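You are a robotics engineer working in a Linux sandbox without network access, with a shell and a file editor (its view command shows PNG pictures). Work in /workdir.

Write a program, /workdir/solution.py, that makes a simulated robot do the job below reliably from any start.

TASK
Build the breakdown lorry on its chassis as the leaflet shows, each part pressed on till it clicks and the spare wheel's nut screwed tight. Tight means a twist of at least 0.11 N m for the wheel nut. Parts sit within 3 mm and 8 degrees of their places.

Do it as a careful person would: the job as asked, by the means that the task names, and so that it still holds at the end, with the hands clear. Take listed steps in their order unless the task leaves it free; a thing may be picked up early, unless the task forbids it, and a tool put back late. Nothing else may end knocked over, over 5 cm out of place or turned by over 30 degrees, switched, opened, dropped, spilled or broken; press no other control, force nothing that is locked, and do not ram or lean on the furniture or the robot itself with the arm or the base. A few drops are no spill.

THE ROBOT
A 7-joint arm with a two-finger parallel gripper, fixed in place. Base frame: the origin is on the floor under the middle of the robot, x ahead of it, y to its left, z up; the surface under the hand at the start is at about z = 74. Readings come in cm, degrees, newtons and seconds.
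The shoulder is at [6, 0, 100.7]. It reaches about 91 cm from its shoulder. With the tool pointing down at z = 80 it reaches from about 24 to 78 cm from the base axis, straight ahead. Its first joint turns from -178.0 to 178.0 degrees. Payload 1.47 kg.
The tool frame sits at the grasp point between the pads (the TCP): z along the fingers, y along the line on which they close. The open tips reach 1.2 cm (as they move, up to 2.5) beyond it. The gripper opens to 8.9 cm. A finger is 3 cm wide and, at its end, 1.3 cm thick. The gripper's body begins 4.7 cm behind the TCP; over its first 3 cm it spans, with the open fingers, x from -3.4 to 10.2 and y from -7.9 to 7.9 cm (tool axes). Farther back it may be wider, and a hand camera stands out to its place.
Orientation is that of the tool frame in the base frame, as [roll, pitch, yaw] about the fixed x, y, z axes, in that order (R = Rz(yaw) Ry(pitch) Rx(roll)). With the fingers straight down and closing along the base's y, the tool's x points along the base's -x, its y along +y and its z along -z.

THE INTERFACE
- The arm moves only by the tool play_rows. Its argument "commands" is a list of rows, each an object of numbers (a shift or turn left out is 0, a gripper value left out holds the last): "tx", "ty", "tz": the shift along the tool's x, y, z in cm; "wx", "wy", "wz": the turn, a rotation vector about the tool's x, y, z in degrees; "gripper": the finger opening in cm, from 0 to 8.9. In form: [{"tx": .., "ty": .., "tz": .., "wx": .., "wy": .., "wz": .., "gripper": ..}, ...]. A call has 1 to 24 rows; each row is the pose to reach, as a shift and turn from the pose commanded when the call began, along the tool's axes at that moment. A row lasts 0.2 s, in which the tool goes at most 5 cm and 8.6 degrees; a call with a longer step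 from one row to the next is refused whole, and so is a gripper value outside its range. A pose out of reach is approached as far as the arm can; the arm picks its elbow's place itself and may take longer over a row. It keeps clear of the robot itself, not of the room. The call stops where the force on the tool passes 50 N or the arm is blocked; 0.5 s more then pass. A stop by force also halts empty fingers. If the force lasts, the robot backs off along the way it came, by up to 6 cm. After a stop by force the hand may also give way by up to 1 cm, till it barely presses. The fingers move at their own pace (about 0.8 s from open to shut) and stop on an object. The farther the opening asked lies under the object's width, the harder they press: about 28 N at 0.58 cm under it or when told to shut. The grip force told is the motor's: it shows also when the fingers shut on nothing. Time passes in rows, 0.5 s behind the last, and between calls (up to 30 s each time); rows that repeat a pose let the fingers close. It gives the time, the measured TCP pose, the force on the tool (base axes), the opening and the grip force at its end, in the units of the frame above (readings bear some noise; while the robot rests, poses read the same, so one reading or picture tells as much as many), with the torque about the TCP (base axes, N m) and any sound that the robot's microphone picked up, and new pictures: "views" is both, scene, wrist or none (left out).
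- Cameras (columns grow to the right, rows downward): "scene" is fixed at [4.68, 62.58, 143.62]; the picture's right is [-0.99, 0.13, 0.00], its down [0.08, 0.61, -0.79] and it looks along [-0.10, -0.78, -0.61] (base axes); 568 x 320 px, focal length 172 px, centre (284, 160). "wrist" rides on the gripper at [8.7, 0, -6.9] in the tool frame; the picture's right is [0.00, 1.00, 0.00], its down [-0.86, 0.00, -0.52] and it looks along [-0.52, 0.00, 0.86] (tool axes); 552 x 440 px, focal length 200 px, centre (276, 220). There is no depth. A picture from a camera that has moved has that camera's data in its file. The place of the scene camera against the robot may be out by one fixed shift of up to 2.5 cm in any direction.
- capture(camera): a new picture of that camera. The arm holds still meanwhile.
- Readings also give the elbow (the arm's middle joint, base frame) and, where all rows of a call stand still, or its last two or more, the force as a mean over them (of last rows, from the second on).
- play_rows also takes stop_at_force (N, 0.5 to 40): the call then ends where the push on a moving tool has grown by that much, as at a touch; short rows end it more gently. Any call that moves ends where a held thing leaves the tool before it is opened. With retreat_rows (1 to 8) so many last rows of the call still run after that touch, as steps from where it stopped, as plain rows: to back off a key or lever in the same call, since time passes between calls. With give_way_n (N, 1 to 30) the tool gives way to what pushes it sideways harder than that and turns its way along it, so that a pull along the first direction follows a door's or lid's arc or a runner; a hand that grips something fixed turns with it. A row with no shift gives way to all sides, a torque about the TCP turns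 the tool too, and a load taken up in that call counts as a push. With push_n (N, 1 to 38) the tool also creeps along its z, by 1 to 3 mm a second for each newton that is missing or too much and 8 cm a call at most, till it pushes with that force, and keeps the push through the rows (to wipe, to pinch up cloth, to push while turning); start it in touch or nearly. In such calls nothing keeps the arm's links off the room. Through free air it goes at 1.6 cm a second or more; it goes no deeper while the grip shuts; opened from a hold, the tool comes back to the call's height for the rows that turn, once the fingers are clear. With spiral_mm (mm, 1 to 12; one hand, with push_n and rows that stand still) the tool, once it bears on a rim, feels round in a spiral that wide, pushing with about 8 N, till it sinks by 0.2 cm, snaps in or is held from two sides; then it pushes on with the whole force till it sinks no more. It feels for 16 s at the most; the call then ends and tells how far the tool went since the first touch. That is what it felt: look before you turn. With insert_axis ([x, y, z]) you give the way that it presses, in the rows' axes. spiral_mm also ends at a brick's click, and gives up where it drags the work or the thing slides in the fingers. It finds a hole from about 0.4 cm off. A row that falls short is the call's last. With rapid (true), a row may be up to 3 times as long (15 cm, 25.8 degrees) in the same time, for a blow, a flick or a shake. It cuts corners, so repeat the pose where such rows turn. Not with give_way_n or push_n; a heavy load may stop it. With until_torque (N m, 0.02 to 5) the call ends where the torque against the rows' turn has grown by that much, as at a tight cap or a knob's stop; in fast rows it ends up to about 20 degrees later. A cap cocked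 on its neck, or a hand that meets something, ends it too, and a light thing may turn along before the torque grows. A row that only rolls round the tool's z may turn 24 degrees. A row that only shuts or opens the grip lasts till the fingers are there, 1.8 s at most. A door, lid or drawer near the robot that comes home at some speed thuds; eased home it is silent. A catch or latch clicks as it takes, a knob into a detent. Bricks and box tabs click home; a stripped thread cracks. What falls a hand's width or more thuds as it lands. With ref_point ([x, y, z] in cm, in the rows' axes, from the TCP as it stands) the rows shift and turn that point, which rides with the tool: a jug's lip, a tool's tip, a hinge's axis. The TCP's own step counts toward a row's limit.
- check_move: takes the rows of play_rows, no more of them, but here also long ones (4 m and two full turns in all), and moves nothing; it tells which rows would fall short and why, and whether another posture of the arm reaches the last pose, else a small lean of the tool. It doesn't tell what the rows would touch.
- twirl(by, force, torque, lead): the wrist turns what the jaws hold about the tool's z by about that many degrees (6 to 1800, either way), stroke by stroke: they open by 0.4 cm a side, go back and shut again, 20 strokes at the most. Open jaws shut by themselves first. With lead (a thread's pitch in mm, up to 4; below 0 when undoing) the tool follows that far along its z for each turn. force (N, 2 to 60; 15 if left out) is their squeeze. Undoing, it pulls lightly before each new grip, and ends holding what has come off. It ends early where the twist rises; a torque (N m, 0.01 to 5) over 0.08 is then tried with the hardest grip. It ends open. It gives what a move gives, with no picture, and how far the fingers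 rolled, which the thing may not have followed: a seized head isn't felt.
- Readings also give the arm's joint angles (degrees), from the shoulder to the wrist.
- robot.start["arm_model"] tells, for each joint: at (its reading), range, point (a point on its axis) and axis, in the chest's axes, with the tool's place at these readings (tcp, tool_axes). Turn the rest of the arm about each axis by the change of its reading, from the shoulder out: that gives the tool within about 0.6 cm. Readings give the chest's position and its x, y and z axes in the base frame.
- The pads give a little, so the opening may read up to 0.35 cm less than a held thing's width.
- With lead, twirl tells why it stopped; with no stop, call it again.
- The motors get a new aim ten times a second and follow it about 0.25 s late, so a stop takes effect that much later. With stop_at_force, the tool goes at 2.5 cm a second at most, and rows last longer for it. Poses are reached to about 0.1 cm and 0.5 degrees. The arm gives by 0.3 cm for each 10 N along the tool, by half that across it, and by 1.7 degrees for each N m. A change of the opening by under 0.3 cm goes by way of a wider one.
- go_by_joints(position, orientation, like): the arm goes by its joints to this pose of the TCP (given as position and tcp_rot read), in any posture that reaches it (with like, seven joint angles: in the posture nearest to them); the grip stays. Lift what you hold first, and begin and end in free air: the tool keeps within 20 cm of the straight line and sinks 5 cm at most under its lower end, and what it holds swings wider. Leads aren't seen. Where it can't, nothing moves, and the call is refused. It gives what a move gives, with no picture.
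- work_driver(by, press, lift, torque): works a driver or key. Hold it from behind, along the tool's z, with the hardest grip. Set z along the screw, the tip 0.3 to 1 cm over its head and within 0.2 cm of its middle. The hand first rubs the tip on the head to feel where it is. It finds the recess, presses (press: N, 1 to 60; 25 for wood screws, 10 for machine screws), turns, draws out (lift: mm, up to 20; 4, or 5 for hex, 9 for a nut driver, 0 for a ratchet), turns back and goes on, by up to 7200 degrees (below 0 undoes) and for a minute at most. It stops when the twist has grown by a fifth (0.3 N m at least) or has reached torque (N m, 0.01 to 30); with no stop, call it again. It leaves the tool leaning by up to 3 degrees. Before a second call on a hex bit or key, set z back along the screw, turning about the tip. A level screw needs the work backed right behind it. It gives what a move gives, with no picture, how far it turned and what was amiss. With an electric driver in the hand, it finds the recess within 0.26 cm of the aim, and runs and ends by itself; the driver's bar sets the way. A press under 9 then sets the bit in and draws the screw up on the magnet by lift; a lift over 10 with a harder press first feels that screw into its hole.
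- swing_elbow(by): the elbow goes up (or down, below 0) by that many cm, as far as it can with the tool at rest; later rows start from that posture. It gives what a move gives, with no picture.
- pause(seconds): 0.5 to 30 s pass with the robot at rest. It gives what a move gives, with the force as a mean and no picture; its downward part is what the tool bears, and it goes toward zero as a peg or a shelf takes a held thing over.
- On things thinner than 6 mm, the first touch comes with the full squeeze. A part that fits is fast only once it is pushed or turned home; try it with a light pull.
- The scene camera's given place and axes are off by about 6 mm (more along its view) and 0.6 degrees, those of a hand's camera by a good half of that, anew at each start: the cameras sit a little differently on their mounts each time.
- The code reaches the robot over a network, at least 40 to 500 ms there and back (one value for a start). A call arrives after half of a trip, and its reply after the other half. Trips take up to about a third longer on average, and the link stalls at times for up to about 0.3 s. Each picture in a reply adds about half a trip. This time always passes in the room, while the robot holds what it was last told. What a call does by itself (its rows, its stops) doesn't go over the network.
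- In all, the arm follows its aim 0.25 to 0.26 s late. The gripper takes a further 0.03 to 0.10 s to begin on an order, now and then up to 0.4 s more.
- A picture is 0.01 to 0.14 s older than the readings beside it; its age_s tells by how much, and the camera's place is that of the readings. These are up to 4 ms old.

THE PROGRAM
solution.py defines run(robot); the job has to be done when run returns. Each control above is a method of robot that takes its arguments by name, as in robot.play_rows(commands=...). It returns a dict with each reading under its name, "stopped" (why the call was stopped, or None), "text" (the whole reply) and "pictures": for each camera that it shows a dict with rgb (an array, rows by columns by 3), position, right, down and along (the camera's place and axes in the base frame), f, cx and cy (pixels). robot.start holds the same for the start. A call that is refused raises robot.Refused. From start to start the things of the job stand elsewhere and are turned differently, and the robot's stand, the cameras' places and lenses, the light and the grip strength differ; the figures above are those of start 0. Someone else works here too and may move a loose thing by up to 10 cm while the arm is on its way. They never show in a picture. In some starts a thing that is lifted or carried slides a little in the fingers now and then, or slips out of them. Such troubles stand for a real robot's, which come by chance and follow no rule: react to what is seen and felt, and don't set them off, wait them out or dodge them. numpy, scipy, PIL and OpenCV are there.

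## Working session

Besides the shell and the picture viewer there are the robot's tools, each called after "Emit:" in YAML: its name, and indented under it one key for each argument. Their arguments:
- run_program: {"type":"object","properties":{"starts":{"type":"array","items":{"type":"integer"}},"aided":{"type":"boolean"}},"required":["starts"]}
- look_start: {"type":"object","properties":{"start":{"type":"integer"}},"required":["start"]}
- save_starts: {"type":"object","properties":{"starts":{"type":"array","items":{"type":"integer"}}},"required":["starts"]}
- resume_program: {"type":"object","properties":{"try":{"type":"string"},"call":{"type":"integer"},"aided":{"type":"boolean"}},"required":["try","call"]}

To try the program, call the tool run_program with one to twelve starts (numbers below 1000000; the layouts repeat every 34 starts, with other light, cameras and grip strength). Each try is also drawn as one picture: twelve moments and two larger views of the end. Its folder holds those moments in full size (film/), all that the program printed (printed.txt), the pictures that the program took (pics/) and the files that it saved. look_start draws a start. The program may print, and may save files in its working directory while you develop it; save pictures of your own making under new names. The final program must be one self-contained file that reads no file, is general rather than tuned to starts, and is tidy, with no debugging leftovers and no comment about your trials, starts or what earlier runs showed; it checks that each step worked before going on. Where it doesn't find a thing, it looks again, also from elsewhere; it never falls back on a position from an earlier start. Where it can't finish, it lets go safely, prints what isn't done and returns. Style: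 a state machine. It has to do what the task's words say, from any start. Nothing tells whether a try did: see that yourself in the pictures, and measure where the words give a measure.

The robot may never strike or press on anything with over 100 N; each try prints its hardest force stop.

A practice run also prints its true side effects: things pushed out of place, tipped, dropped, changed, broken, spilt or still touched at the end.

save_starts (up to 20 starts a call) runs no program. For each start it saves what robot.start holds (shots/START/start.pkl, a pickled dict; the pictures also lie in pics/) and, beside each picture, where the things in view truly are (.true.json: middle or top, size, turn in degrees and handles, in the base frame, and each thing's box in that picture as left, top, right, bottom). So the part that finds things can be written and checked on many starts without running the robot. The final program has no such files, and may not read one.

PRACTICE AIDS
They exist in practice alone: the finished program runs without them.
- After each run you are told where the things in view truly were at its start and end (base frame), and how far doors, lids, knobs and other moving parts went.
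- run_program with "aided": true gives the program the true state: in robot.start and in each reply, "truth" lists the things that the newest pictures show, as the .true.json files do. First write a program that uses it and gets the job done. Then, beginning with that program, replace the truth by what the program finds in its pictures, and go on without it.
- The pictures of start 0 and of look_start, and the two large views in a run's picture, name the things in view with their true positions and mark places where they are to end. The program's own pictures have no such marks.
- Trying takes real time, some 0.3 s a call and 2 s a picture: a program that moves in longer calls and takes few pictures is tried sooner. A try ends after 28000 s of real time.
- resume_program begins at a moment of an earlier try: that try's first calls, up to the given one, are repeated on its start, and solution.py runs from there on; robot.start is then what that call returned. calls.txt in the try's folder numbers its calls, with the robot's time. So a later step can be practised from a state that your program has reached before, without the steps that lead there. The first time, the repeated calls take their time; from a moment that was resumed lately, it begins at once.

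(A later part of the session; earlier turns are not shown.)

```bash
cd /workdir; cat src/g_job.py
```

```text
# --------------------------------------------------------- the state machine

NUT_TORQUE, NUT_PITCH = 0.15, 1.0
TALLEST = max(kind.shape.high[2] for kind in KINDS.values())
MOST_TRIES = 14


class Unfinished(Exception):
    """The job cannot be carried on."""


class Builder:
    """Each state is a method that returns the next state, or None at the end."""

    def __init__(self, robot):
        self.arm, self.bench, self.camera = Arm(robot), Bench(), Camera()
        self.part = self.plan = self.hold = self.last_seen = None
        self.views, self.tries, self.presses, self.lorry_lost = [], 0, 0, True

    def run(self):
        state = self.begin
        while state:
            try:
                state = state()
            except Dropped:
                state = self.dropped
            except Blocked as trouble:
                print(f"Held up in {state.__name__}: {trouble}.")
                state = self.recover
            except Unfinished as reason:
                print(f"Giving up: {reason}.")
                state = self.give_up

    @property
    def step(self):
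        name, place = LEAFLET[len(self.bench.mounted)]
        return KINDS[name], pose(place)

    def count_try(self, what):
        self.tries += 1
        if self.tries > MOST_TRIES:
            raise Unfinished(what)

    # ---- moving and looking

    def cleared(self, tools):
        """Tool poses raised over all that stands or may stand there, and drawn in from the leaflet and the limit of reach."""
        arm, bench, holding = self.arm, self.bench, self.hold is not None
        relief = np.maximum(bench.relief(3, self.part if holding else None), TABLE + TALLEST) + 1.5
        points = np.vstack([hand_outline(arm.gap)] + ([apply(self.hold.pose, self.part.kind.hull.cloud)] if holding else []))
        out = []
        for tool in tools:
            for _ in range(40):
                placed = apply(tool, points)
                tool = shifted(tool, Z * max((relief[cell_of(placed)] - placed[:, 2]).max(), 0))
                if arm.spare_reach(tool) > 1.2 and not bench.by_leaflet(placed).any():
                    break
                tool = shifted(tool, -0.7 * unit(arm.wrist(tool) * (1, 1, 0)))
            out.append(tool)
        return out

    def travel(self, target, gap=None, **options):
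        """Goes to a pose over everything on the table."""
        arm = self.arm
        stops = self.cleared([arm.pose] + arm.arc(arm.pose, target))
        heights, order = np.array([stop[2, 3] for stop in stops]), np.arange(len(stops))
        heights = (heights - 1.5 * np.maximum(np.abs(order[:, None] - order) - 1, 0)).max(1)
        stops = [arm.pose] + [shifted(stop, Z * (height - stop[2, 3])) for stop, height in zip(stops, heights)]
        path = [row for a, b in zip(stops, stops[1:]) for row in arm.line(a, b, 4.4)]
        arm.follow(path + arm.line(stops[-1], target, 2.5), gap, **options)

    def picture(self):
        arm = self.arm
        if "wrist" not in (arm.reply.get("pictures") or {}):
            arm.play([arm.pose], views="wrist")
        return View(self.camera, arm.reply["pictures"]["wrist"], arm.pose, arm.gap)

    def aimed(self, point, turn, distance, lean, row):
        """The pose for a picture of a point, with the hand turned so much from facing away from the robot."""
        return self.camera.aimed(point, heading(point - self.arm.shoulder) + turn, distance, lean, row)

    def look(self, point, turn, distance, lean=0, row=-0.1):
        target = self.arm.within_reach(self.aimed(point, turn, distance, lean, row))
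        self.travel(self.cleared([target])[0], OPEN, views="wrist")
        return self.picture()

    def look_aslant(self):
        """Adds a picture of the part from a side that shows it well and that the pictures so far lack."""
        arm, part = self.arm, self.part
        points, others = apply(part.at, part.kind.shape.cloud[::9]), self.bench.bodies(but=part)
        tools = [self.aimed(part.middle, turn + 7 * (self.tries % 3 - 1), 19, -12, 0) for turn in range(-160, 161, 20)]
        choices = []
        for tool in self.cleared(tools):
            joints, camera = arm.solve(tool), tool @ self.camera.mount
            right, down, ahead = apply(inv(camera), part.middle)
            if joints is None or abs(right) > 0.8 * ahead or not -0.7 * ahead < down < 0.3 * ahead:
                continue
            sight = camera[:3, 3] - part.middle
            hidden = np.any([shape.hides(apply(inv(at), points), apply(inv(at), camera[:3, 3])) for shape, at in others], 0)
            new = min([between(sight, view.eye - part.middle) for view in self.views], default=0)
            endwise = min(abs(unit(sight) @ part.at[:3, 0]), 0.55)
            choices.append((min(new, 70) / 50 + 1.5 * endwise - 2 * hidden.mean() - np.linalg.norm(sight) / 12
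                            - abs(joints[6] - arm.joints[6]) / 900, tool))
        if choices:
            self.travel(max(choices, key=lambda choice: choice[0])[1], OPEN, views="wrist")
        self.views.append(self.picture() if choices else self.look(part.middle, 50 * len(self.views) - 70, 25))

    def overview(self, spots, height=35):
        """Pictures from straight above some (bearing, radius) spots."""
        points = [rot(Z * bearing) @ (radius, 0, TABLE) + self.arm.shoulder * (1, 1, 0) for bearing, radius in spots]
        if np.linalg.norm(points[-1] - self.arm.pose[:3, 3]) < np.linalg.norm(points[0] - self.arm.pose[:3, 3]):
            points.reverse()
        return [self.look(point, 0, height, 25, -0.1) for point in points]

    def straighten(self, always=False):
        """Undoes the sideways drift of the elbow and the winding of the wrist."""
        arm = self.arm
        if always or abs(arm.joints[2]) > 30 or arm.solve(arm.pose) is None:
            outward = (arm.pose[:3, 3] - arm.shoulder) * (1, 1, 0)
            home = arm.shoulder + unit(outward) * np.clip(np.linalg.norm(outward), 40, 52) + 3 * Z * (self.hold is not None)
            lifted = self.cleared([arm.pose])[0]
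            arm.play(arm.line(arm.pose, lifted) + arm.line(lifted, pose(home, lifted[:3, :3])))
            arm.unfold(pose(home, facing_down(heading(outward))))

    # ---- getting to know the table

    def begin(self):
        bearing = np.clip(heading(self.arm.pose[:3, 3] - self.arm.shoulder), -70, 70)
        self.arm.unfold(pose(rot(Z * bearing) @ (42, 0, 104) + self.arm.shoulder * (1, 1, 0), facing_down(bearing)))
        return self.survey

    def survey(self):
        """Finds the table, the lorry and the parts, and calibrates the camera on the lorry."""
        self.count_try("the chassis was not found")
        self.straighten()
        bench, shift = self.bench, 6 * (self.tries % 3 - 1)
        views = self.overview([(bearing + shift, 56 if k % 2 else 42) for k, bearing in enumerate(range(-72, 73, 18))])
        if not (bench.find_table(views) and bench.find_chassis(views)):
            return self.survey
        self.straighten()
        close = [self.look(apply(bench.chassis, X * x), turn, distance, lean, -0.25)
                 for x, turn, distance, lean in ((0, 0, 23, 20), (4, -80, 19, 0), (0, 0, 20, 0), (-4, 80, 19, 0))]
        rivals, first_mount = [], self.camera.mount
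        for turn in (0, 180):
            self.camera.mount = first_mount
            rivals.append((*calibrate(close, bench.built, bench.chassis @ spin(Z, turn)), self.camera.mount))
            if rivals[-1][1] > 0.54:
                break
        bench.chassis, share, self.camera.mount = max(rivals, key=lambda rival: rival[1])
        if share < 0.42 - 0.01 * self.tries:
            bench.chassis, self.camera.mount = None, first_mount
            return self.survey
        bench.stand = bench.chassis if bench.stand is None else bench.stand
        bench.find_table(views)
        bench.loose, self.lorry_lost = [], False
        bench.find_parts(views + close, SEEN)
        self.tries = max(self.tries - 1, 0)
        return self.choose

    def choose(self):
        """Picks the part for the leaflet's next step; one that has failed again and again is looked for anew."""
        if self.lorry_lost:
            return self.survey
        if len(self.bench.mounted) == len(LEAFLET):
            return self.inspect
        kind = self.step[0]
        self.count_try(f"the {kind.name} could not be mounted")
        parts = sorted([part for part in self.bench.loose if part.kind is kind], key=lambda part: -part.score)
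        if parts and self.tries % 5 == 0:
            self.bench.dismiss(parts.pop())
            return self.search
        if not parts:
            return self.search if self.last_seen is None else self.look_round
        self.part = parts[(self.tries - 1) // 2 % len(parts)]
        return self.locate

    def look_round(self):
        """Looks from three sides at the place where a part went missing."""
        bench, point, self.last_seen = self.bench, self.last_seen, None
        self.straighten()
        side = 1 if self.arm.joints[6] < 0 else -1
        views = [self.look(point, side * turn, 28, 8) for turn in (115, 0, -115)]
        bench.review(views, SURE)
        if bench.missing() and np.linalg.norm(point - bench.chassis[:3, 3]) < 28:
            bench.find_on_lorry(views)
        bench.find_parts(views, SEEN)
        return self.choose

    def search(self):
        """Looks over the whole table and the lorry again for what is missing; doubtful parts are judged anew."""
        bench = self.bench
        self.straighten()
        middle = heading(bench.chassis[:3, 3] - self.arm.shoulder) + 5 * (self.tries % 3 - 1)
        if self.tries < 4:
            views = self.overview([(middle + turn, (42, 60)[k % 2]) for k, turn in enumerate(range(-54, 55, 18))])
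        else:
            views = self.overview([(middle + turn, (40, 66, 53)[k % 3]) for k, turn in enumerate(range(-56, 57, 8))], 26)
        bench.loose = [part for part in bench.loose if part.score > SURE]
        bench.review(views, SEEN - 0.005 * self.tries)
        if self.step[0] in bench.missing():
            self.last_seen = bench.chassis[:3, 3] + bench.chassis[:3, 0] * 8 * (self.tries % 3 - 1)
            bench.mirages = bench.mirages[1:]
        return self.choose

    def locate(self):
        """Looks at the part and its neighbours from two sides, and from more while its attitude is in doubt."""
        bench, part = self.bench, self.part
        self.straighten()
        self.views, self.last_seen = [], part.middle
        self.look_aslant()
        self.look_aslant()
        bench.review(self.views, SURE, part)
        if part not in bench.loose:
            return self.choose
        while bench.study(self.views, part, self.tries > 1) < CLEAR_LEAD and len(self.views) < 5:
            self.look_aslant()
        if part.score < SEEN:
            bench.dismiss(part)
            return self.choose
        return self.prepare

    # ---- handling a part

    def prepare(self):
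        """Plans a direct move to the lorry, else one by way of a free spot, else clears a neighbour away."""
        arm, bench, part, (kind, place) = self.arm, self.bench, self.part, self.step
        if part.kind is not kind:
            self.plan = plan_set_down(arm, bench, part, None)
            return self.approach if self.plan else self.choose
        self.plan = plan_mounting(arm, bench, part, place, part) or plan_set_down(arm, bench, part, place)
        if not self.plan and self.tries % 4 < 3:
            self.plan = plan_set_down(arm, bench, part, place, askew=True)
        if self.plan:
            return self.approach
        for other in sorted(bench.loose, key=lambda other: np.linalg.norm(other.middle - part.middle)):
            near = np.linalg.norm(other.middle - part.middle) < 5 + other.kind.shape.radius + kind.shape.radius
            if near and other.kind is not kind and plan_set_down(arm, bench, other, None):
                self.part = other
                return self.locate
        return self.choose

    def approach(self):
        """Checks the part from just above it, then goes down round it."""
        arm, bench, part, grasp = self.arm, self.bench, self.part, self.plan.grasp
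        shape, others = part.kind.shape, bench.bodies(but=part)
        gap = Station(arm, bench, part.at, part).opening(part.at @ grasp.entry, grasp.span, 1.8)
        self.travel(part.at @ grasp.entry @ pose(-Z * 5.5), gap, views="wrist")
        view = self.picture()
        spread = (0.5, 0.5, 0.003, 0.02, 0.02, 0.01 if part.kind.round else 2)
        at = snap_to([view], shape, part.at, twist_grid((0.3, 0.3, 0, 0, 0, 0), 5), others, 6)
        at = fit([view] + self.views, shape, at, stiffness(spread), others, (3, 2, 1.5, 1.5))[0]
        if judge([view], shape, at, others)[0] < 0.38 or apart(at, part.at)[0] > 0.6:
            return self.choose
        part.at = at
        target = at @ grasp.entry
        arm.follow(arm.line(arm.pose, target @ pose(-Z * 3.5), 1.5))
        arm.follow(arm.line(arm.pose, target, 0.4), stop_at_force=6)
        arm.settle(target)
        return self.grip

    def grip(self):
        """Shuts the fingers; their gap must then be the part's width."""
        arm, grasp = self.arm, self.plan.grasp
        opened = arm.gap
        arm.set_gap(0, views="wrist")
        if abs(arm.gap - grasp.width + 0.1) > 0.4:
            arm.set_gap(max(opened, arm.gap + 0.6))
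            arm.move(arm.pose @ pose(-Z * 5.5))
            return self.choose
        self.hold, self.presses = Hold(self.picture(), self.part.kind.shape, inv(grasp.tool)), 0
        arm.move(shifted(arm.pose, 3 * Z), pace=1)
        return self.carry

    def target(self):
        """The tool's pose with the held part at its goal."""
        return (self.bench.chassis @ self.plan.goal if self.plan.final else self.plan.goal) @ inv(self.hold.pose)

    def height(self):
        return self.arm.pose[2, 3] - self.target()[2, 3]

    def carry(self):
        arm = self.arm
        hover = shifted(self.target(), Z * (BOLT_TOP + 1 if self.part.kind.round else 3))
        self.travel(self.cleared([hover])[0])
        arm.follow(arm.line(arm.pose, hover, 0.5), stop_at_force=8, views="wrist")
        return self.align

    def align(self):
        """Finds how the part sits between the pads, and where the lorry stands now."""
        arm, bench, kind, grasp = self.arm, self.bench, self.part.kind, self.plan.grasp
        if arm.gap < grasp.width - 0.7:
            raise Dropped()
        view = self.picture()
        recognised = self.hold.update(view) > 0.2
        if not self.plan.final:
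            return self.set_down
        self.lorry_lost = not bench.track_chassis([view], [(kind.shape, view.tool @ self.hold.pose)])
        room = Station(arm, bench, self.target(), self.part).clearance(self.target(), grasp.width, grasp.width)
        return self.put_back if self.lorry_lost or not recognised or room < 0.03 else self.press

    def lower(self, depth, force):
        """Lowers the part slowly to a depth under its goal, or until it bears with the force."""
        self.arm.play(self.arm.line(self.arm.pose, shifted(self.target(), -depth * Z), 0.11), stop_at_force=force)

    def seated(self):
        """Whether the wheel is down on the deck, the nut is on its thread, or any other part has clicked."""
        if self.part.kind.round:
            return self.height() < (1.0 if self.part.kind is WHEEL else 0.85)
        return any("snap" in sound for sound in self.arm.sounds)

    def press(self):
        arm, kind = self.arm, self.part.kind
        lead = BOLT_TOP - self.step[1][2, 3] if kind.round else STUD_HEIGHT
        start = shifted(self.target(), Z * (lead + 0.6))
        arm.sounds.clear()
        arm.play(arm.line(arm.pose, start, 0.6) + [start], stop_at_force=8)
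        if not arm.reply["stopped"]:
            arm.settle(start, 0.03)
            self.lower(0.12, 4 if kind is NUT else 8)
        if not self.seated() and self.height() < 0.35:
            self.lower(0.7, 15)
        return self.feel if not self.seated() else self.screw if kind is NUT else self.release

    def feel(self):
        """Feels round for the studs or the bolt that the part has missed."""
        arm = self.arm
        if self.height() < (BOLT_TOP + 0.7 if self.part.kind.round else 2 * STUD_HEIGHT):
            arm.play([arm.pose] * 2, push_n=12, spiral_mm=3, insert_axis=(-arm.pose[2, :3]).tolist())
        return self.back_off if not self.seated() else self.screw if self.part.kind is NUT else self.release

    def back_off(self):
        """Lifts a part that has not gone home, to aim anew or to take a new grip."""
        arm = self.arm
        arm.play(arm.line(arm.pose, shifted(arm.pose, 1.2 * Z), 0.15))
        self.presses += 1
        return self.carry if self.presses < 2 else self.put_back

    def put_back(self):
        self.plan = Plan(self.plan.grasp, self.part.at, self.part.at)
        return self.carry

    def screw(self):
        """Turns the nut until it is down on the wheel and its twist has risen to the torque."""
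        arm, turned = self.arm, 0
        for _ in range(5):
            reply = arm.call("twirl", by=1200, force=15, torque=NUT_TORQUE, lead=NUT_PITCH)
            turned += abs(reply["fingers rolled"])
            if "torque asked for" in str(reply["stopped"]):
                return self.release if turned > 720 else self.unscrew
        self.let_go()
        raise Dropped()

    def unscrew(self):
        """Takes off a nut that has jammed at the start of its thread."""
        self.arm.call("twirl", by=-1100, force=30, lead=-NUT_PITCH)
        self.arm.set_gap(0)
        self.presses += 1
        return self.back_off

    def let_go(self):
        """Opens the fingers as far as there is room and draws the hand back."""
        arm = self.arm
        station = Station(arm, self.bench, arm.pose, self.part)
        self.hold = None
        arm.set_gap(max(station.opening(arm.pose, self.plan.grasp.width, 1.4), arm.gap))
        arm.play(arm.line(arm.pose, arm.pose @ pose(-Z * 5.5), 1.2), views="wrist")

    def release(self):
        """Lets go of the mounted part and sees that it has stayed."""
        bench, part = self.bench, self.part
        self.let_go()
        if bench.shows_mounted([self.picture()], part, self.plan.goal) < 0.3:
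            self.straighten()
            views = [self.look(apply(bench.chassis, self.plan.goal[:3, 3]), turn, 24) for turn in (60, -60)]
            if bench.shows_mounted(views, part, self.plan.goal) < 0.3:
                raise Dropped()
        bench.mount(part, self.plan.goal)
        self.tries, self.last_seen = 0, None
        return self.choose

    def set_down(self):
        arm = self.arm
        arm.play(arm.line(arm.pose, shifted(self.target(), 0.8 * Z), 0.6), stop_at_force=4)
        if not arm.reply["stopped"]:
            self.lower(0.3, 3)
        self.part.at = self.plan.rest
        self.let_go()
        return self.choose

    def inspect(self):
        """Looks at the finished lorry, which leaves the hand well clear of it."""
        self.straighten()
        views = [self.look(self.bench.chassis[:3, 3], turn, 28) for turn in (60, -60)]
        whole = self.bench.track_chassis(views, [])
        print("The lorry is built." if whole else "All parts went home, but the last look did not confirm the lorry.")
        return None

    # ---- troubles

    def dropped(self):
        """Goes to look for the part under the place where it left the fingers."""
        arm = self.arm
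        self.hold, self.last_seen = None, np.r_[arm.pose[:2, 3], TABLE + 3]
        self.bench.loose.remove(self.part)
        arm.play(arm.line(arm.pose, shifted(arm.pose, 4 * Z), 2))
        return self.look_round

    def recover(self):
        """Draws back after a move that was stopped, and unwinds the arm if it fell short."""
        self.count_try("the arm is blocked")
        arm, touched = self.arm, self.arm.reply["stopped"]
        arm.play(arm.line(arm.pose, shifted(arm.pose, 5 * (Z if self.hold is not None else -arm.pose[:3, 2])), 1))
        if not touched:
            self.straighten(always=True)
        if self.hold is None:
            return self.choose
        self.presses += 1
        self.lorry_lost |= bool(touched) and self.plan.final and self.presses > 1
        return self.put_back if self.plan.final and self.presses > 1 else self.carry

    def give_up(self):
        """Puts down what the hand holds, lifts it clear and tells what is left."""
        arm = self.arm
        with suppress(Blocked, Dropped):
            if self.hold is not None:
                self.put_back()
                self.carry()
                self.set_down()
        with suppress(Blocked, Dropped):
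            if self.hold is not None:
                arm.play(arm.line(arm.pose, pose((*arm.pose[:2, 3], TABLE), arm.pose[:3, :3]), 0.5), stop_at_force=3)
                self.let_go()
            arm.play(arm.line(arm.pose, shifted(self.cleared([arm.pose])[0], 4 * Z)))
        print("Not done: " + ", ".join(name for name, _ in LEAFLET[len(self.bench.mounted):]) + ".")
        return None


def run(robot):
    Builder(robot).run()
```

```bash
cd /workdir; cat src/a_geom.py src/b_kit.py
```

```text
import itertools
from collections import Counter
from contextlib import suppress
from functools import cache, cached_property

import cv2
import numpy as np
from scipy.spatial import ConvexHull, KDTree
from scipy.spatial.transform import Rotation

# ------------------------------------------------------------------ geometry
# Lengths are in cm and angles in degrees; a pose is a 4 x 4 matrix.

X, Y, Z = np.eye(3)


def rot(vector):
    return cv2.Rodrigues(np.radians(np.asarray(vector, float)))[0]


def rotvec(matrix):
    return Rotation.from_matrix(matrix[:3, :3]).as_rotvec(degrees=True)


def pose(at=(0, 0, 0), turn=None):
    out = np.eye(4)
    out[:3, 3] = at
    if turn is not None:
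        out[:3, :3] = turn
    return out


def spin(axis, angle):
    return pose(turn=rot(axis * angle))


def inv(p):
    return pose(-p[:3, :3].T @ p[:3, 3], p[:3, :3].T)


def apply(p, points):
    return points @ p[:3, :3].T + p[:3, 3]


def shifted(p, by):
    return pose(by) @ p


def nudged(p, twist):
    """The pose shifted by twist[:3] and turned about its own origin by twist[3:]."""
    return pose(p[:3, 3] + twist[:3], rot(twist[3:]) @ p[:3, :3])


def apart(a, b):
    """Distance and angle between two poses."""
    return np.linalg.norm(a[:3, 3] - b[:3, 3]), np.linalg.norm(rotvec(inv(a) @ b))


def heading(vector):
    return np.degrees(np.arctan2(vector[1], vector[0]))


def wrap(angle):
    return (angle + 180) % 360 - 180


def unit(vectors):
    return vectors / np.maximum(np.linalg.norm(vectors, axis=-1, keepdims=True), 1e-9)


def between(a, b):
    return np.degrees(np.arccos(np.clip(unit(a) @ unit(b), -1, 1)))


def aligning(a, b):
    """The shortest rotation that takes direction a to direction b."""
    axis = np.cross(a, b)
    if np.linalg.norm(axis) < 1e-6:
        axis = np.cross(a, X if abs(a[0]) < 0.9 else Y)
    return rot(unit(axis) * between(a, b))


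def evenly(weights, count):
    """Indices spread over the weights in proportion."""
    return np.searchsorted(np.cumsum(weights), (np.arange(count) + 0.5) / count * weights.sum())


def facing_down(yaw):
    return rot(Z * yaw) @ rot(X * 180)


# -------------------------------------------------------------- solid shapes

# Each paint as a streak in the chroma plane (red - green, yellow - blue; the table is neutral):
# its two ends, its width, its range of brightness against the table, and how telling a match is.
PAINTS = {
    "red": ((0.22, 0.14), (0.76, 0.46), 0.06, (0.2, 2.0), 1.0),
    "orange": ((0.2, 0.21), (0.57, 0.58), 0.07, (0.3, 2.0), 1.0),
    "yellow": ((0.0, 0.35), (0.2, 0.74), 0.13, (0.42, 2.5), 1.0),
    "blue": ((-0.08, -0.27), (-0.22, -0.58), 0.08, (0.1, 2.0), 1.0),
    "black": ((-0.04, 0.0), (0.1, 0.28), 0.13, (-1, 0.45), 1.0),
    "glass": ((0.1, 0.4), (0.5, 0.42), 0.2, (-1, 0.5), 1.0),
    "purple": ((0.04, 0.0), (0.25, 0.15), 0.1, (0.2, 0.85), 1.0),
    "grey": ((-0.03, -0.08), (0.1, 0.25), 0.07, (0.35, 0.9), 0.8),
    "white": ((-0.1, -0.18), (0.1, 0.22), 0.06, (0.4, 3.0), 0.7),
    "metal": ((-0.08, -0.15), (0.2, 0.35), 0.08, (0.3, 3.0), 0.7),
    "tray": ((-0.19, 0.05), (-0.15, 0.2), 0.055, (0.3, 1.3), 1.0),
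    "table": ((-0.04, -0.06), (0.06, 0.1), 0.05, (0.42, 1.6), 1.0),
}
COLOURS = list(PAINTS)


def box(x, y, z):
    """Corners of a box; a side is given as (low, high) or as a width about zero."""
    spans = [s if np.ndim(s) else (-s / 2, s / 2) for s in (x, y, z)]
    return np.array(list(itertools.product(*spans)), float)


def rounded(corners, radius):
    middle = corners.mean(0)
    bulge = unit(np.array(list(itertools.product((0, 1), repeat=3))[1:], float)) * radius
    return np.vstack([c + np.sign(c - middle) * (bulge - radius) for c in corners])


def rod(start, end, radius, sides=24):
    start, end = np.array(start, float), np.array(end, float)
    angles = np.arange(sides) * 2 * np.pi / sides
    ring = radius * np.c_[np.cos(angles), np.sin(angles), 0 * angles] @ aligning(Z, unit(end - start)).T
    return np.vstack([start + ring, end + ring])


def stud(x, y, z, width, height, bevel):
    top = width - 2 * bevel
    return np.vstack([box(width, width, (0, height - bevel)), box(top, top, (height, height))[::2]]) + (x, y, z)


class Shape:
    """A union of coloured convex solids, sampled along its edges and over its faces."""

    def __init__(self, solids, spacing=0.15):
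        self.solids = [points for _, points in solids]
        self.vertices = np.vstack(self.solids)
        planes, edges, skin, self.first = [], [], [], []
        for colour, points in solids:
            hull = ConvexHull(points)
            self.first.append(sum(map(len, planes)))
            planes.append(np.unique(hull.equations.round(5), axis=0))
            for face, corners in enumerate(hull.simplices):
                normal = hull.equations[face, :3]
                skin += [(*p, *normal, COLOURS.index(colour)) for p in self._scatter(points[corners], 2 * spacing)]
                for k, other in enumerate(hull.neighbors[face]):
                    beside = hull.equations[other, :3]
                    if other < face or normal @ beside > 0.9999:
                        continue
                    i, j = np.delete(corners, k)
                    along = points[j] - points[i]
                    count = max(1, round(np.linalg.norm(along) / spacing))
                    for t in (np.arange(count) + 0.5) / count:
                        edges.append((*(points[i] + t * along), *unit(along), *normal, *beside,
                                      np.linalg.norm(along) / count))
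        self.planes = np.vstack(planes)
        edges, skin = np.array(edges), np.reshape(skin, (-1, 7))
        bare = ~self.contains(skin[:, :3] + 0.01 * skin[:, 3:6])
        self.skin, self.skin_normal, self.skin_colour = skin[bare, :3], skin[bare, 3:6], skin[bare, 6].astype(int)
        edges = edges[~self._seams(edges[:, :3], edges[:, 6:9], edges[:, 9:12])]
        self.edge, self.along, self.left, self.right = np.split(edges[:, :12], 4, axis=1)
        self.length = edges[:, 12]
        self.crease = (self.left * self.right).sum(1) < 0.6
        self.low, self.high = self.vertices.min(0), self.vertices.max(0)
        self.middle = (self.low + self.high) / 2
        self.radius = np.linalg.norm(self.vertices - self.middle, axis=1).max()
        cloud = np.vstack([self.edge, self.skin])
        self.cloud = cloud[np.unique(np.round(cloud / 0.35), axis=0, return_index=True)[1]]

    @staticmethod
    def _scatter(triangle, spacing):
        a, b, c = triangle
        random = np.random.default_rng(int(abs(triangle @ (7, 31, 101)).sum() * 100))
        count = int(np.linalg.norm(np.cross(b - a, c - a)) / 2 / spacing ** 2 + random.random())
        uv = (random.random(2) + np.arange(count)[:, None] * (0.75488, 0.56984)) % 1
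        uv = np.where(uv.sum(1, keepdims=True) > 1, 1 - uv, uv)
        return a + uv @ (b - a, c - a)

    def _seams(self, points, left, right):
        """Which edge samples lie where two solids meet flush."""
        buried = [self.contains(points + 0.004 * (a - b)) for a, b in ((left, right), (right, left))]
        square = np.abs((left * right).sum(1)) < 0.1
        return square & (buried[0] != buried[1]) & ~self.contains(points + 0.004 * (left + right))

    def depth(self, points):
        """How far each point lies outside the shape (a lower bound); negative inside."""
        heights = points @ self.planes[:, :3].T + self.planes[:, 3]
        return np.maximum.reduceat(heights, self.first, axis=1).min(1)

    def contains(self, points):
        return self.depth(points) < 0

    def hides(self, points, eye, skin=0.012):
        """Which points the shape hides from the eye."""
        if not len(points):
            return np.zeros(0, bool)
        here = (points @ self.planes[:, :3].T + self.planes[:, 3] + skin).astype(np.float32)
        there = (self.planes[:, :3] @ eye + self.planes[:, 3] + skin).astype(np.float32)
        drop = here - there
        cut = here / np.where(np.abs(drop) < 1e-6, 1e-6, drop)
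        enter = np.maximum.reduceat(np.where(drop > -1e-6, cut, 0), self.first, axis=1)
        leave = np.minimum.reduceat(np.where(drop > -1e-6, 1, cut), self.first, axis=1)
        return (np.maximum(enter, 0) < np.minimum(leave, 1)).any(1)

    def edges_seen(self, eye):
        """Indices of the edge samples seen from the eye, and which of them are on an outline."""
        sight = unit(eye - self.edge)
        a, b = (sight * self.left).sum(1), (sight * self.right).sum(1)
        outline = a * b < 0
        index = np.flatnonzero(outline | self.crease & (np.minimum(a, b) > 0.05))
        index = index[~self.hides(self.edge[index], eye)]
        return index, outline[index]

    def skin_seen(self, eye):
        index = np.flatnonzero((unit(eye - self.skin) * self.skin_normal).sum(1) > 0.2)
        return index[~self.hides(self.skin[index], eye)]

    @cached_property
    def aspects(self):
        """For directions all round: the direction, a few edge samples, their run, a few face samples, their paint."""
        heights, turns = np.linspace(-0.99, 0.99, 140), np.arange(140) * 2.39996
        directions = np.c_[np.sqrt(1 - heights ** 2)[:, None] * np.c_[np.cos(turns), np.sin(turns)], heights]
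        edges, faces = [], []
        for direction in directions:
            index, outline = self.edges_seen(self.middle + 35 * direction)
            edges.append(index[evenly(self.length[index] * np.where(outline, 1, 0.4), 28)])
            index = self.skin_seen(self.middle + 35 * direction)
            faces.append(index[evenly(self.skin_normal[index] @ direction + 0.3, 20)])
        edges, faces = np.array(edges), np.array(faces)
        return directions, self.edge[edges], self.along[edges], self.skin[faces], self.skin_colour[faces]

# ------------------------------------------------------------------- the kit
# A part's frame lies in the middle of its underside, x towards the lorry's tail.
# The chassis' frame lies in the middle of its deck and points the same way.

SIDES = (1, -1)
TABLE = 74.0
DECK_HEIGHT = 6.6
STUD_HEIGHT = 0.6
BOLT_X, BOLT_TOP = 7.1, 3.2
TRAY_FLOOR, TRAY_RIM = 0.4, 1.2


def chassis_solids():
    wide = [("white", -14.6, 2.6), ("red", -11.2, 0.4), ("red", -8.8, 0.4), ("black", -5.1, 1.2),
            ("blue", -1.9, 1.03), ("blue", -1.9, 1.83), ("white", 1.0, 3.0), ("white", 0.9, 0.8),
            ("white", 1.7, 0.8), ("red", 12.5, 0.8), ("red", 14.1, 0.8)]
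    narrow = [(-12.92, 2.32), (-7.08, 2.32), (-5.72, 3.32), (-0.88, 3.32)]
    return ([("grey", box(30.54, 7.95, (-0.4, 0))), ("metal", rod((BOLT_X, 0, 0), (BOLT_X, 0, 3.1), 0.28, 12))]
            + [(colour, stud(x, s * y, 0, 0.77, 0.57, 0.1)) for colour, x, y in wide for s in SIDES]
            + [("yellow", stud(x, s * y, 0, 0.48, 0.57, 0.1)) for x, y in narrow for s in SIDES])


def undercarriage_solids():
    return [("black", box((-11.5, 11.5), 12.8, (-DECK_HEIGHT, -5.9))), ("grey", box(20, 4, (-DECK_HEIGHT, -0.4)))] + [
        ("black", rod((x, s * 4.1, -3.1), (x, s * 6.5, -3.1), 3.2, 16)) for x in (-9.6, 9.2) for s in SIDES]


def tray_rim(x, y):
    height = (0, TRAY_RIM)
    return Shape([("tray", box((s * (x - 0.6), s * x), 2 * y, height)) for s in SIDES]
                 + [("tray", box(2 * x, (s * (y - 0.6), s * y), height)) for s in SIDES], 0.3)


def shell(colour, x, y, z, wall=0.27):
    """A box that is open underneath."""
    height = (0, z - wall)
    return ([(colour, box(x, y, (z - wall, z)))] + [(colour, box(x, (s * (y / 2 - wall), s * y / 2), height)) for s in SIDES]
            + [(colour, box((s * (x / 2 - wall), s * x / 2), y - 2 * wall, height)) for s in SIDES])


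def socket(colour, x, y):
    return colour, box(x, y, (-0.015, 0.1))


def boom_corners():
    foot, head = np.array([0.21, 0, 1.73]), np.array([4.02, 0, 7.6])
    across = np.cross(unit(head - foot), Y)
    return np.array([end + a * 0.49 * across + b * 0.435 * Y for end in (foot, head) for a in SIDES for b in SIDES])


class Kind:
    """One kind of part: its shape, the boxes that the pads may pinch along an axis, its symmetry."""

    def __init__(self, name, solids, grips, turns=1):
        self.name, self.solids, self.shape, self.grips, self.turns = name, solids, Shape(solids), grips, turns
        self.twins = [spin(Z, 360 * k / turns) for k in range(turns)]
        self.round = turns > 4
        self.hull = Shape([("metal", self.shape.vertices)], 0.25)
        areas = np.bincount(self.shape.skin_colour)
        self.paints = np.flatnonzero(areas > 0.2 * areas.sum())

    @cached_property
    def rests(self):
        """The poses in which it can lie on a level surface at the origin; upright comes first."""
        hull = ConvexHull(self.shape.vertices)
        centre = self.shape.skin.mean(0)
        rests = [np.eye(4)]
        for plane in sorted(hull.equations, key=lambda plane: -plane[:3] @ centre - plane[3]):
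            turn = aligning(plane[:3], -Z)
            points = (self.shape.vertices - centre) @ turn.T
            foot = ConvexHull(points[points[:, 2] < points[:, 2].min() + 0.03, :2], qhull_options="QJ")
            steady = foot.equations[:, 2].max() < (0.05 * points[:, 2].min() if not self.round else 0)
            if steady and all(between(plane[:3], -(rest @ twin)[2, :3]) > 20 for rest in rests for twin in self.twins):
                rests.append(pose(-Z * (self.shape.vertices @ turn[2]).min(), turn))
        return [rest for rest in rests if not self.round or rest[2, 2] > -0.9]

    def same(self, a, b, within=25):
        if self.round:
            return min(between(a[:3, 2], s * b[:3, 2]) for s in SIDES) < within
        return min(apart(a @ twin, b)[1] for twin in self.twins) < within

    def standing(self, attitude, middle, floor):
        """The part in that attitude on a floor, straight under or over a middle."""
        across = (middle - apply(attitude, self.shape.middle)) * (1, 1, 0)
        return shifted(attitude, across + Z * (floor - apply(attitude, self.shape.vertices)[:, 2].min()))

    def look_alikes(self, at):
        """The resting attitudes in which the part would fill much the same room as in the given one."""
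        def extent(turn):
            return np.ptp(self.shape.vertices @ turn[:3, :3].T, axis=0)

        longest = np.argmax((self.shape.high - self.shape.low) * (np.abs(at[2, :3]) < 0.7))
        frame, alike = spin(Z, heading(at[:, longest])), []
        for rest, quarter in itertools.product(self.rests, range(4)):
            turned = spin(Z, 90 * quarter - heading(rest[:, np.argmin(np.abs(rest[2, :3]))])) @ rest
            fills = np.abs(extent(turned) - extent(inv(frame) @ at)).max() < max(1, 0.4 * self.shape.radius)
            if fills and not any(self.same(frame @ turned, other) for other in alike):
                alike.append(frame @ turned)
        return alike


def all_round(corners):
    return [(axis, corners) for axis in range(3)]


KINDS = {kind.name: kind for kind in [
    Kind("drive motor",
         [("red", box(4.33, 2.95, (0, 1.36))), ("metal", rod((-1.96, 0, 1.8), (0.92, 0, 1.8), 1.09)),
          ("black", rod((0.92, 0, 1.8), (1.91, 0, 1.8), 1.08)), socket("red", 3.2, 1.6)],
         [(1, box(4.4, 3.0, (0, 1.4))), (0, box(4.4, 3.0, (0, 1.4))), (2, box(4.0, 0.8, (0, 2.9)))]),
    Kind("battery pack",
         [("white", box(2.55, 3.34, (0, 2.6))), ("purple", box(2.62, 3.42, (1.75, 2.23))), socket("white", 1.6, 2.4)],
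         all_round(box(2.6, 3.4, (0, 2.6))), turns=2),
    Kind("dashboard",
         [("black", box(1.32, 5.12, (0, 2.6))), ("grey", rod((0.78, -1.5, 3.14), (0.94, -1.5, 3.28), 0.78, 16))],
         [(1, box(1.4, 5.2, (0, 2.6))), (0, box(1.4, (-0.4, 2.6), (0, 2.6))), (2, box(1.4, (-0.4, 2.6), (0, 2.6)))]),
    Kind("seat",
         [("blue", box(2.12, 2.33, (0, 1.38))), ("blue", rounded(box((0.13, 1.08), 2.34, (0.9, 3.97)), 0.25))],
         [(1, box((-0.4, 1.1), 2.4, (0, 4.0))), (0, box((0.1, 1.1), 2.4, (1.5, 4.0)))]),
    Kind("cab",
         shell("yellow", 5.93, 7.72, 6.75) + [("glass", box((-2.985, -2.9), 6.62, (3.62, 6.35)))]
         + [("glass", box((-2.44, 1.26), (s * 3.8, s * 3.88), (3.62, 6.35))) for s in SIDES]
         + [("yellow", stud(-0.8, s * 1.2, 6.75, 0.77, 0.63, 0.1)) for s in SIDES],
         [(0, box(6.0, 7.8, (0, 6.8))), (1, box(6.0, 7.8, (0, 6.8))), (2, box((0, 3.0), 7.8, (0, 6.8)))]),
    Kind("bumper",
         [("metal", box(1.56, 9.12, (0, 1.6))), socket("grey", 0.8, 6.0)]
         + [("yellow", rod((-0.78, s * 3.4, 0.94), (-1.02, s * 3.4, 0.94), 0.54, 16)) for s in SIDES],
         [(0, box(1.6, 5.6, (0, 1.6))), (2, box(1.6, 9.2, (0, 1.6)))]),
    Kind("bonnet",
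         shell("yellow", 6.9, 5.74, 3.76) + [("glass", box((-3.48, -3.4), 3.92, (0.73, 3.4)))]
         + [("metal", box((-3.53, -3.4), 3.6, (z - 0.1, z + 0.1))) for z in (1.05, 1.56, 2.07, 2.58, 3.09)],
         [(1, box(7.0, 5.8, (0, 3.8))), (0, box(7.0, 5.8, (0, 3.8))), (2, box(7.0, 5.8, (0, 3.8)))]),
    Kind("spare wheel",
         [("black", rod((0, 0, 0.05), (0, 0, 1.87), 2.8)), ("white", rod((0, 0, 0.02), (0, 0, 1.89), 1.76)),
          ("metal", rod((0, 0, 0.01), (0, 0, 1.905), 1.48)), ("metal", rod((0, 0, 0), (0, 0, 1.92), 0.29, 12))],
         [(1, box(1.6, 5.8, (0, 2.0))), (2, box(5.0, 5.0, (0, 2.0)))], turns=12),
    Kind("wheel nut",
         [("red", rod((0, 0, 0.015), (0, 0, 1.5), 1.25)), ("glass", rod((0, 0, 0), (0, 0, 1.515), 0.31, 12))],
         [(1, box(1.2, 2.6, (0, 1.5))), (2, box(2.2, 2.2, (0, 1.5)))], turns=12),
    Kind("light bar",
         [("black", box(1.5, 5.1, (0, 1.07))), ("white", box(1.35, 1.58, (1.07, 1.7)))]
         + [("orange", rounded(box(1.35, (s * 0.79, s * 2.45), (0.87, 1.88)), 0.25)) for s in SIDES],
         [(0, box(1.6, 5.2, (0, 1.1))), (1, box(1.6, 5.2, (0, 1.1))), (2, box(1.4, 5.0, (0, 1.9)))], turns=2),
    Kind("exhaust stack",
         [("black", box(1.73, 1.73, (0, 1.48))), ("metal", rod((0, 0, 1.48), (0, 0, 5.64), 0.7)),
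          ("metal", rod((0, 0, 5.64), (0, 0, 7.8), 0.47, 16)), ("glass", rod((0, 0, 7), (0, 0, 7.815), 0.28, 12))],
         [(1, box(0.8, 1.4, (1.6, 5.6)))], turns=4),
    Kind("crane post",
         [("red", box(3.13, 3.13, (0, 1.6))), ("red", box(2.38, 2.38, (1.6, 4.0)))]
         + [("red", stud(a * 0.4, b * 0.4, 4.0, 0.77, 0.6, 0.1)) for a in SIDES for b in SIDES]
         + [("glass", rod((a * 0.6, -1.205, z), (a * 0.6, 1.205, z), 0.36, 6)) for a in SIDES for z in (2.2, 3.4)],
         [(0, box(2.4, 2.4, (1.7, 4.0))), (1, box(2.4, 2.4, (1.7, 4.0))), (0, box(3.2, 3.2, (0, 1.6))),
          (1, box(3.2, 3.2, (0, 1.6)))], turns=2),
    Kind("crane jib",
         [("orange", box(3.52, 2.55, (0, 1.6))), ("grey", rod((-0.92, -1.01, 2.35), (-0.92, 1.01, 2.35), 0.79)),
          ("orange", boom_corners())],
         [(1, box(3.6, 2.6, (0, 1.6)))]),
]}

# The leaflet's steps in their order: the part, and its place on the deck.
LEAFLET = [
    ("battery pack", (1.3, 0, 0)),
    ("drive motor", (-10.0, 0, 0)),
    ("dashboard", (-5.1, 0, 0)),
    ("seat", (-1.9, -1.43, 0)),
    ("seat", (-1.9, 1.43, 0)),
    ("cab", (-3.3, 0, 0)),
    ("bumper", (-14.6, 0, 0)),
    ("bonnet", (-10.0, 0, 0)),
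    ("spare wheel", (BOLT_X, 0, 0)),
    ("wheel nut", (BOLT_X, 0, 2.0)),
    ("light bar", (-4.1, 0, 6.8)),
    ("exhaust stack", (1.0, 3.0, 0)),
    ("exhaust stack", (1.0, -3.0, 0)),
    ("crane post", (13.3, 0, 0)),
    ("crane jib", (13.3, 0, 4.0)),
]

WHEEL, NUT = KINDS["spare wheel"], KINDS["wheel nut"]
UNDERCARRIAGE = Shape(undercarriage_solids(), 0.3)
CHASSIS_OUTLINE = Shape(chassis_solids()[:1] + undercarriage_solids()[2:], 0.4)
```

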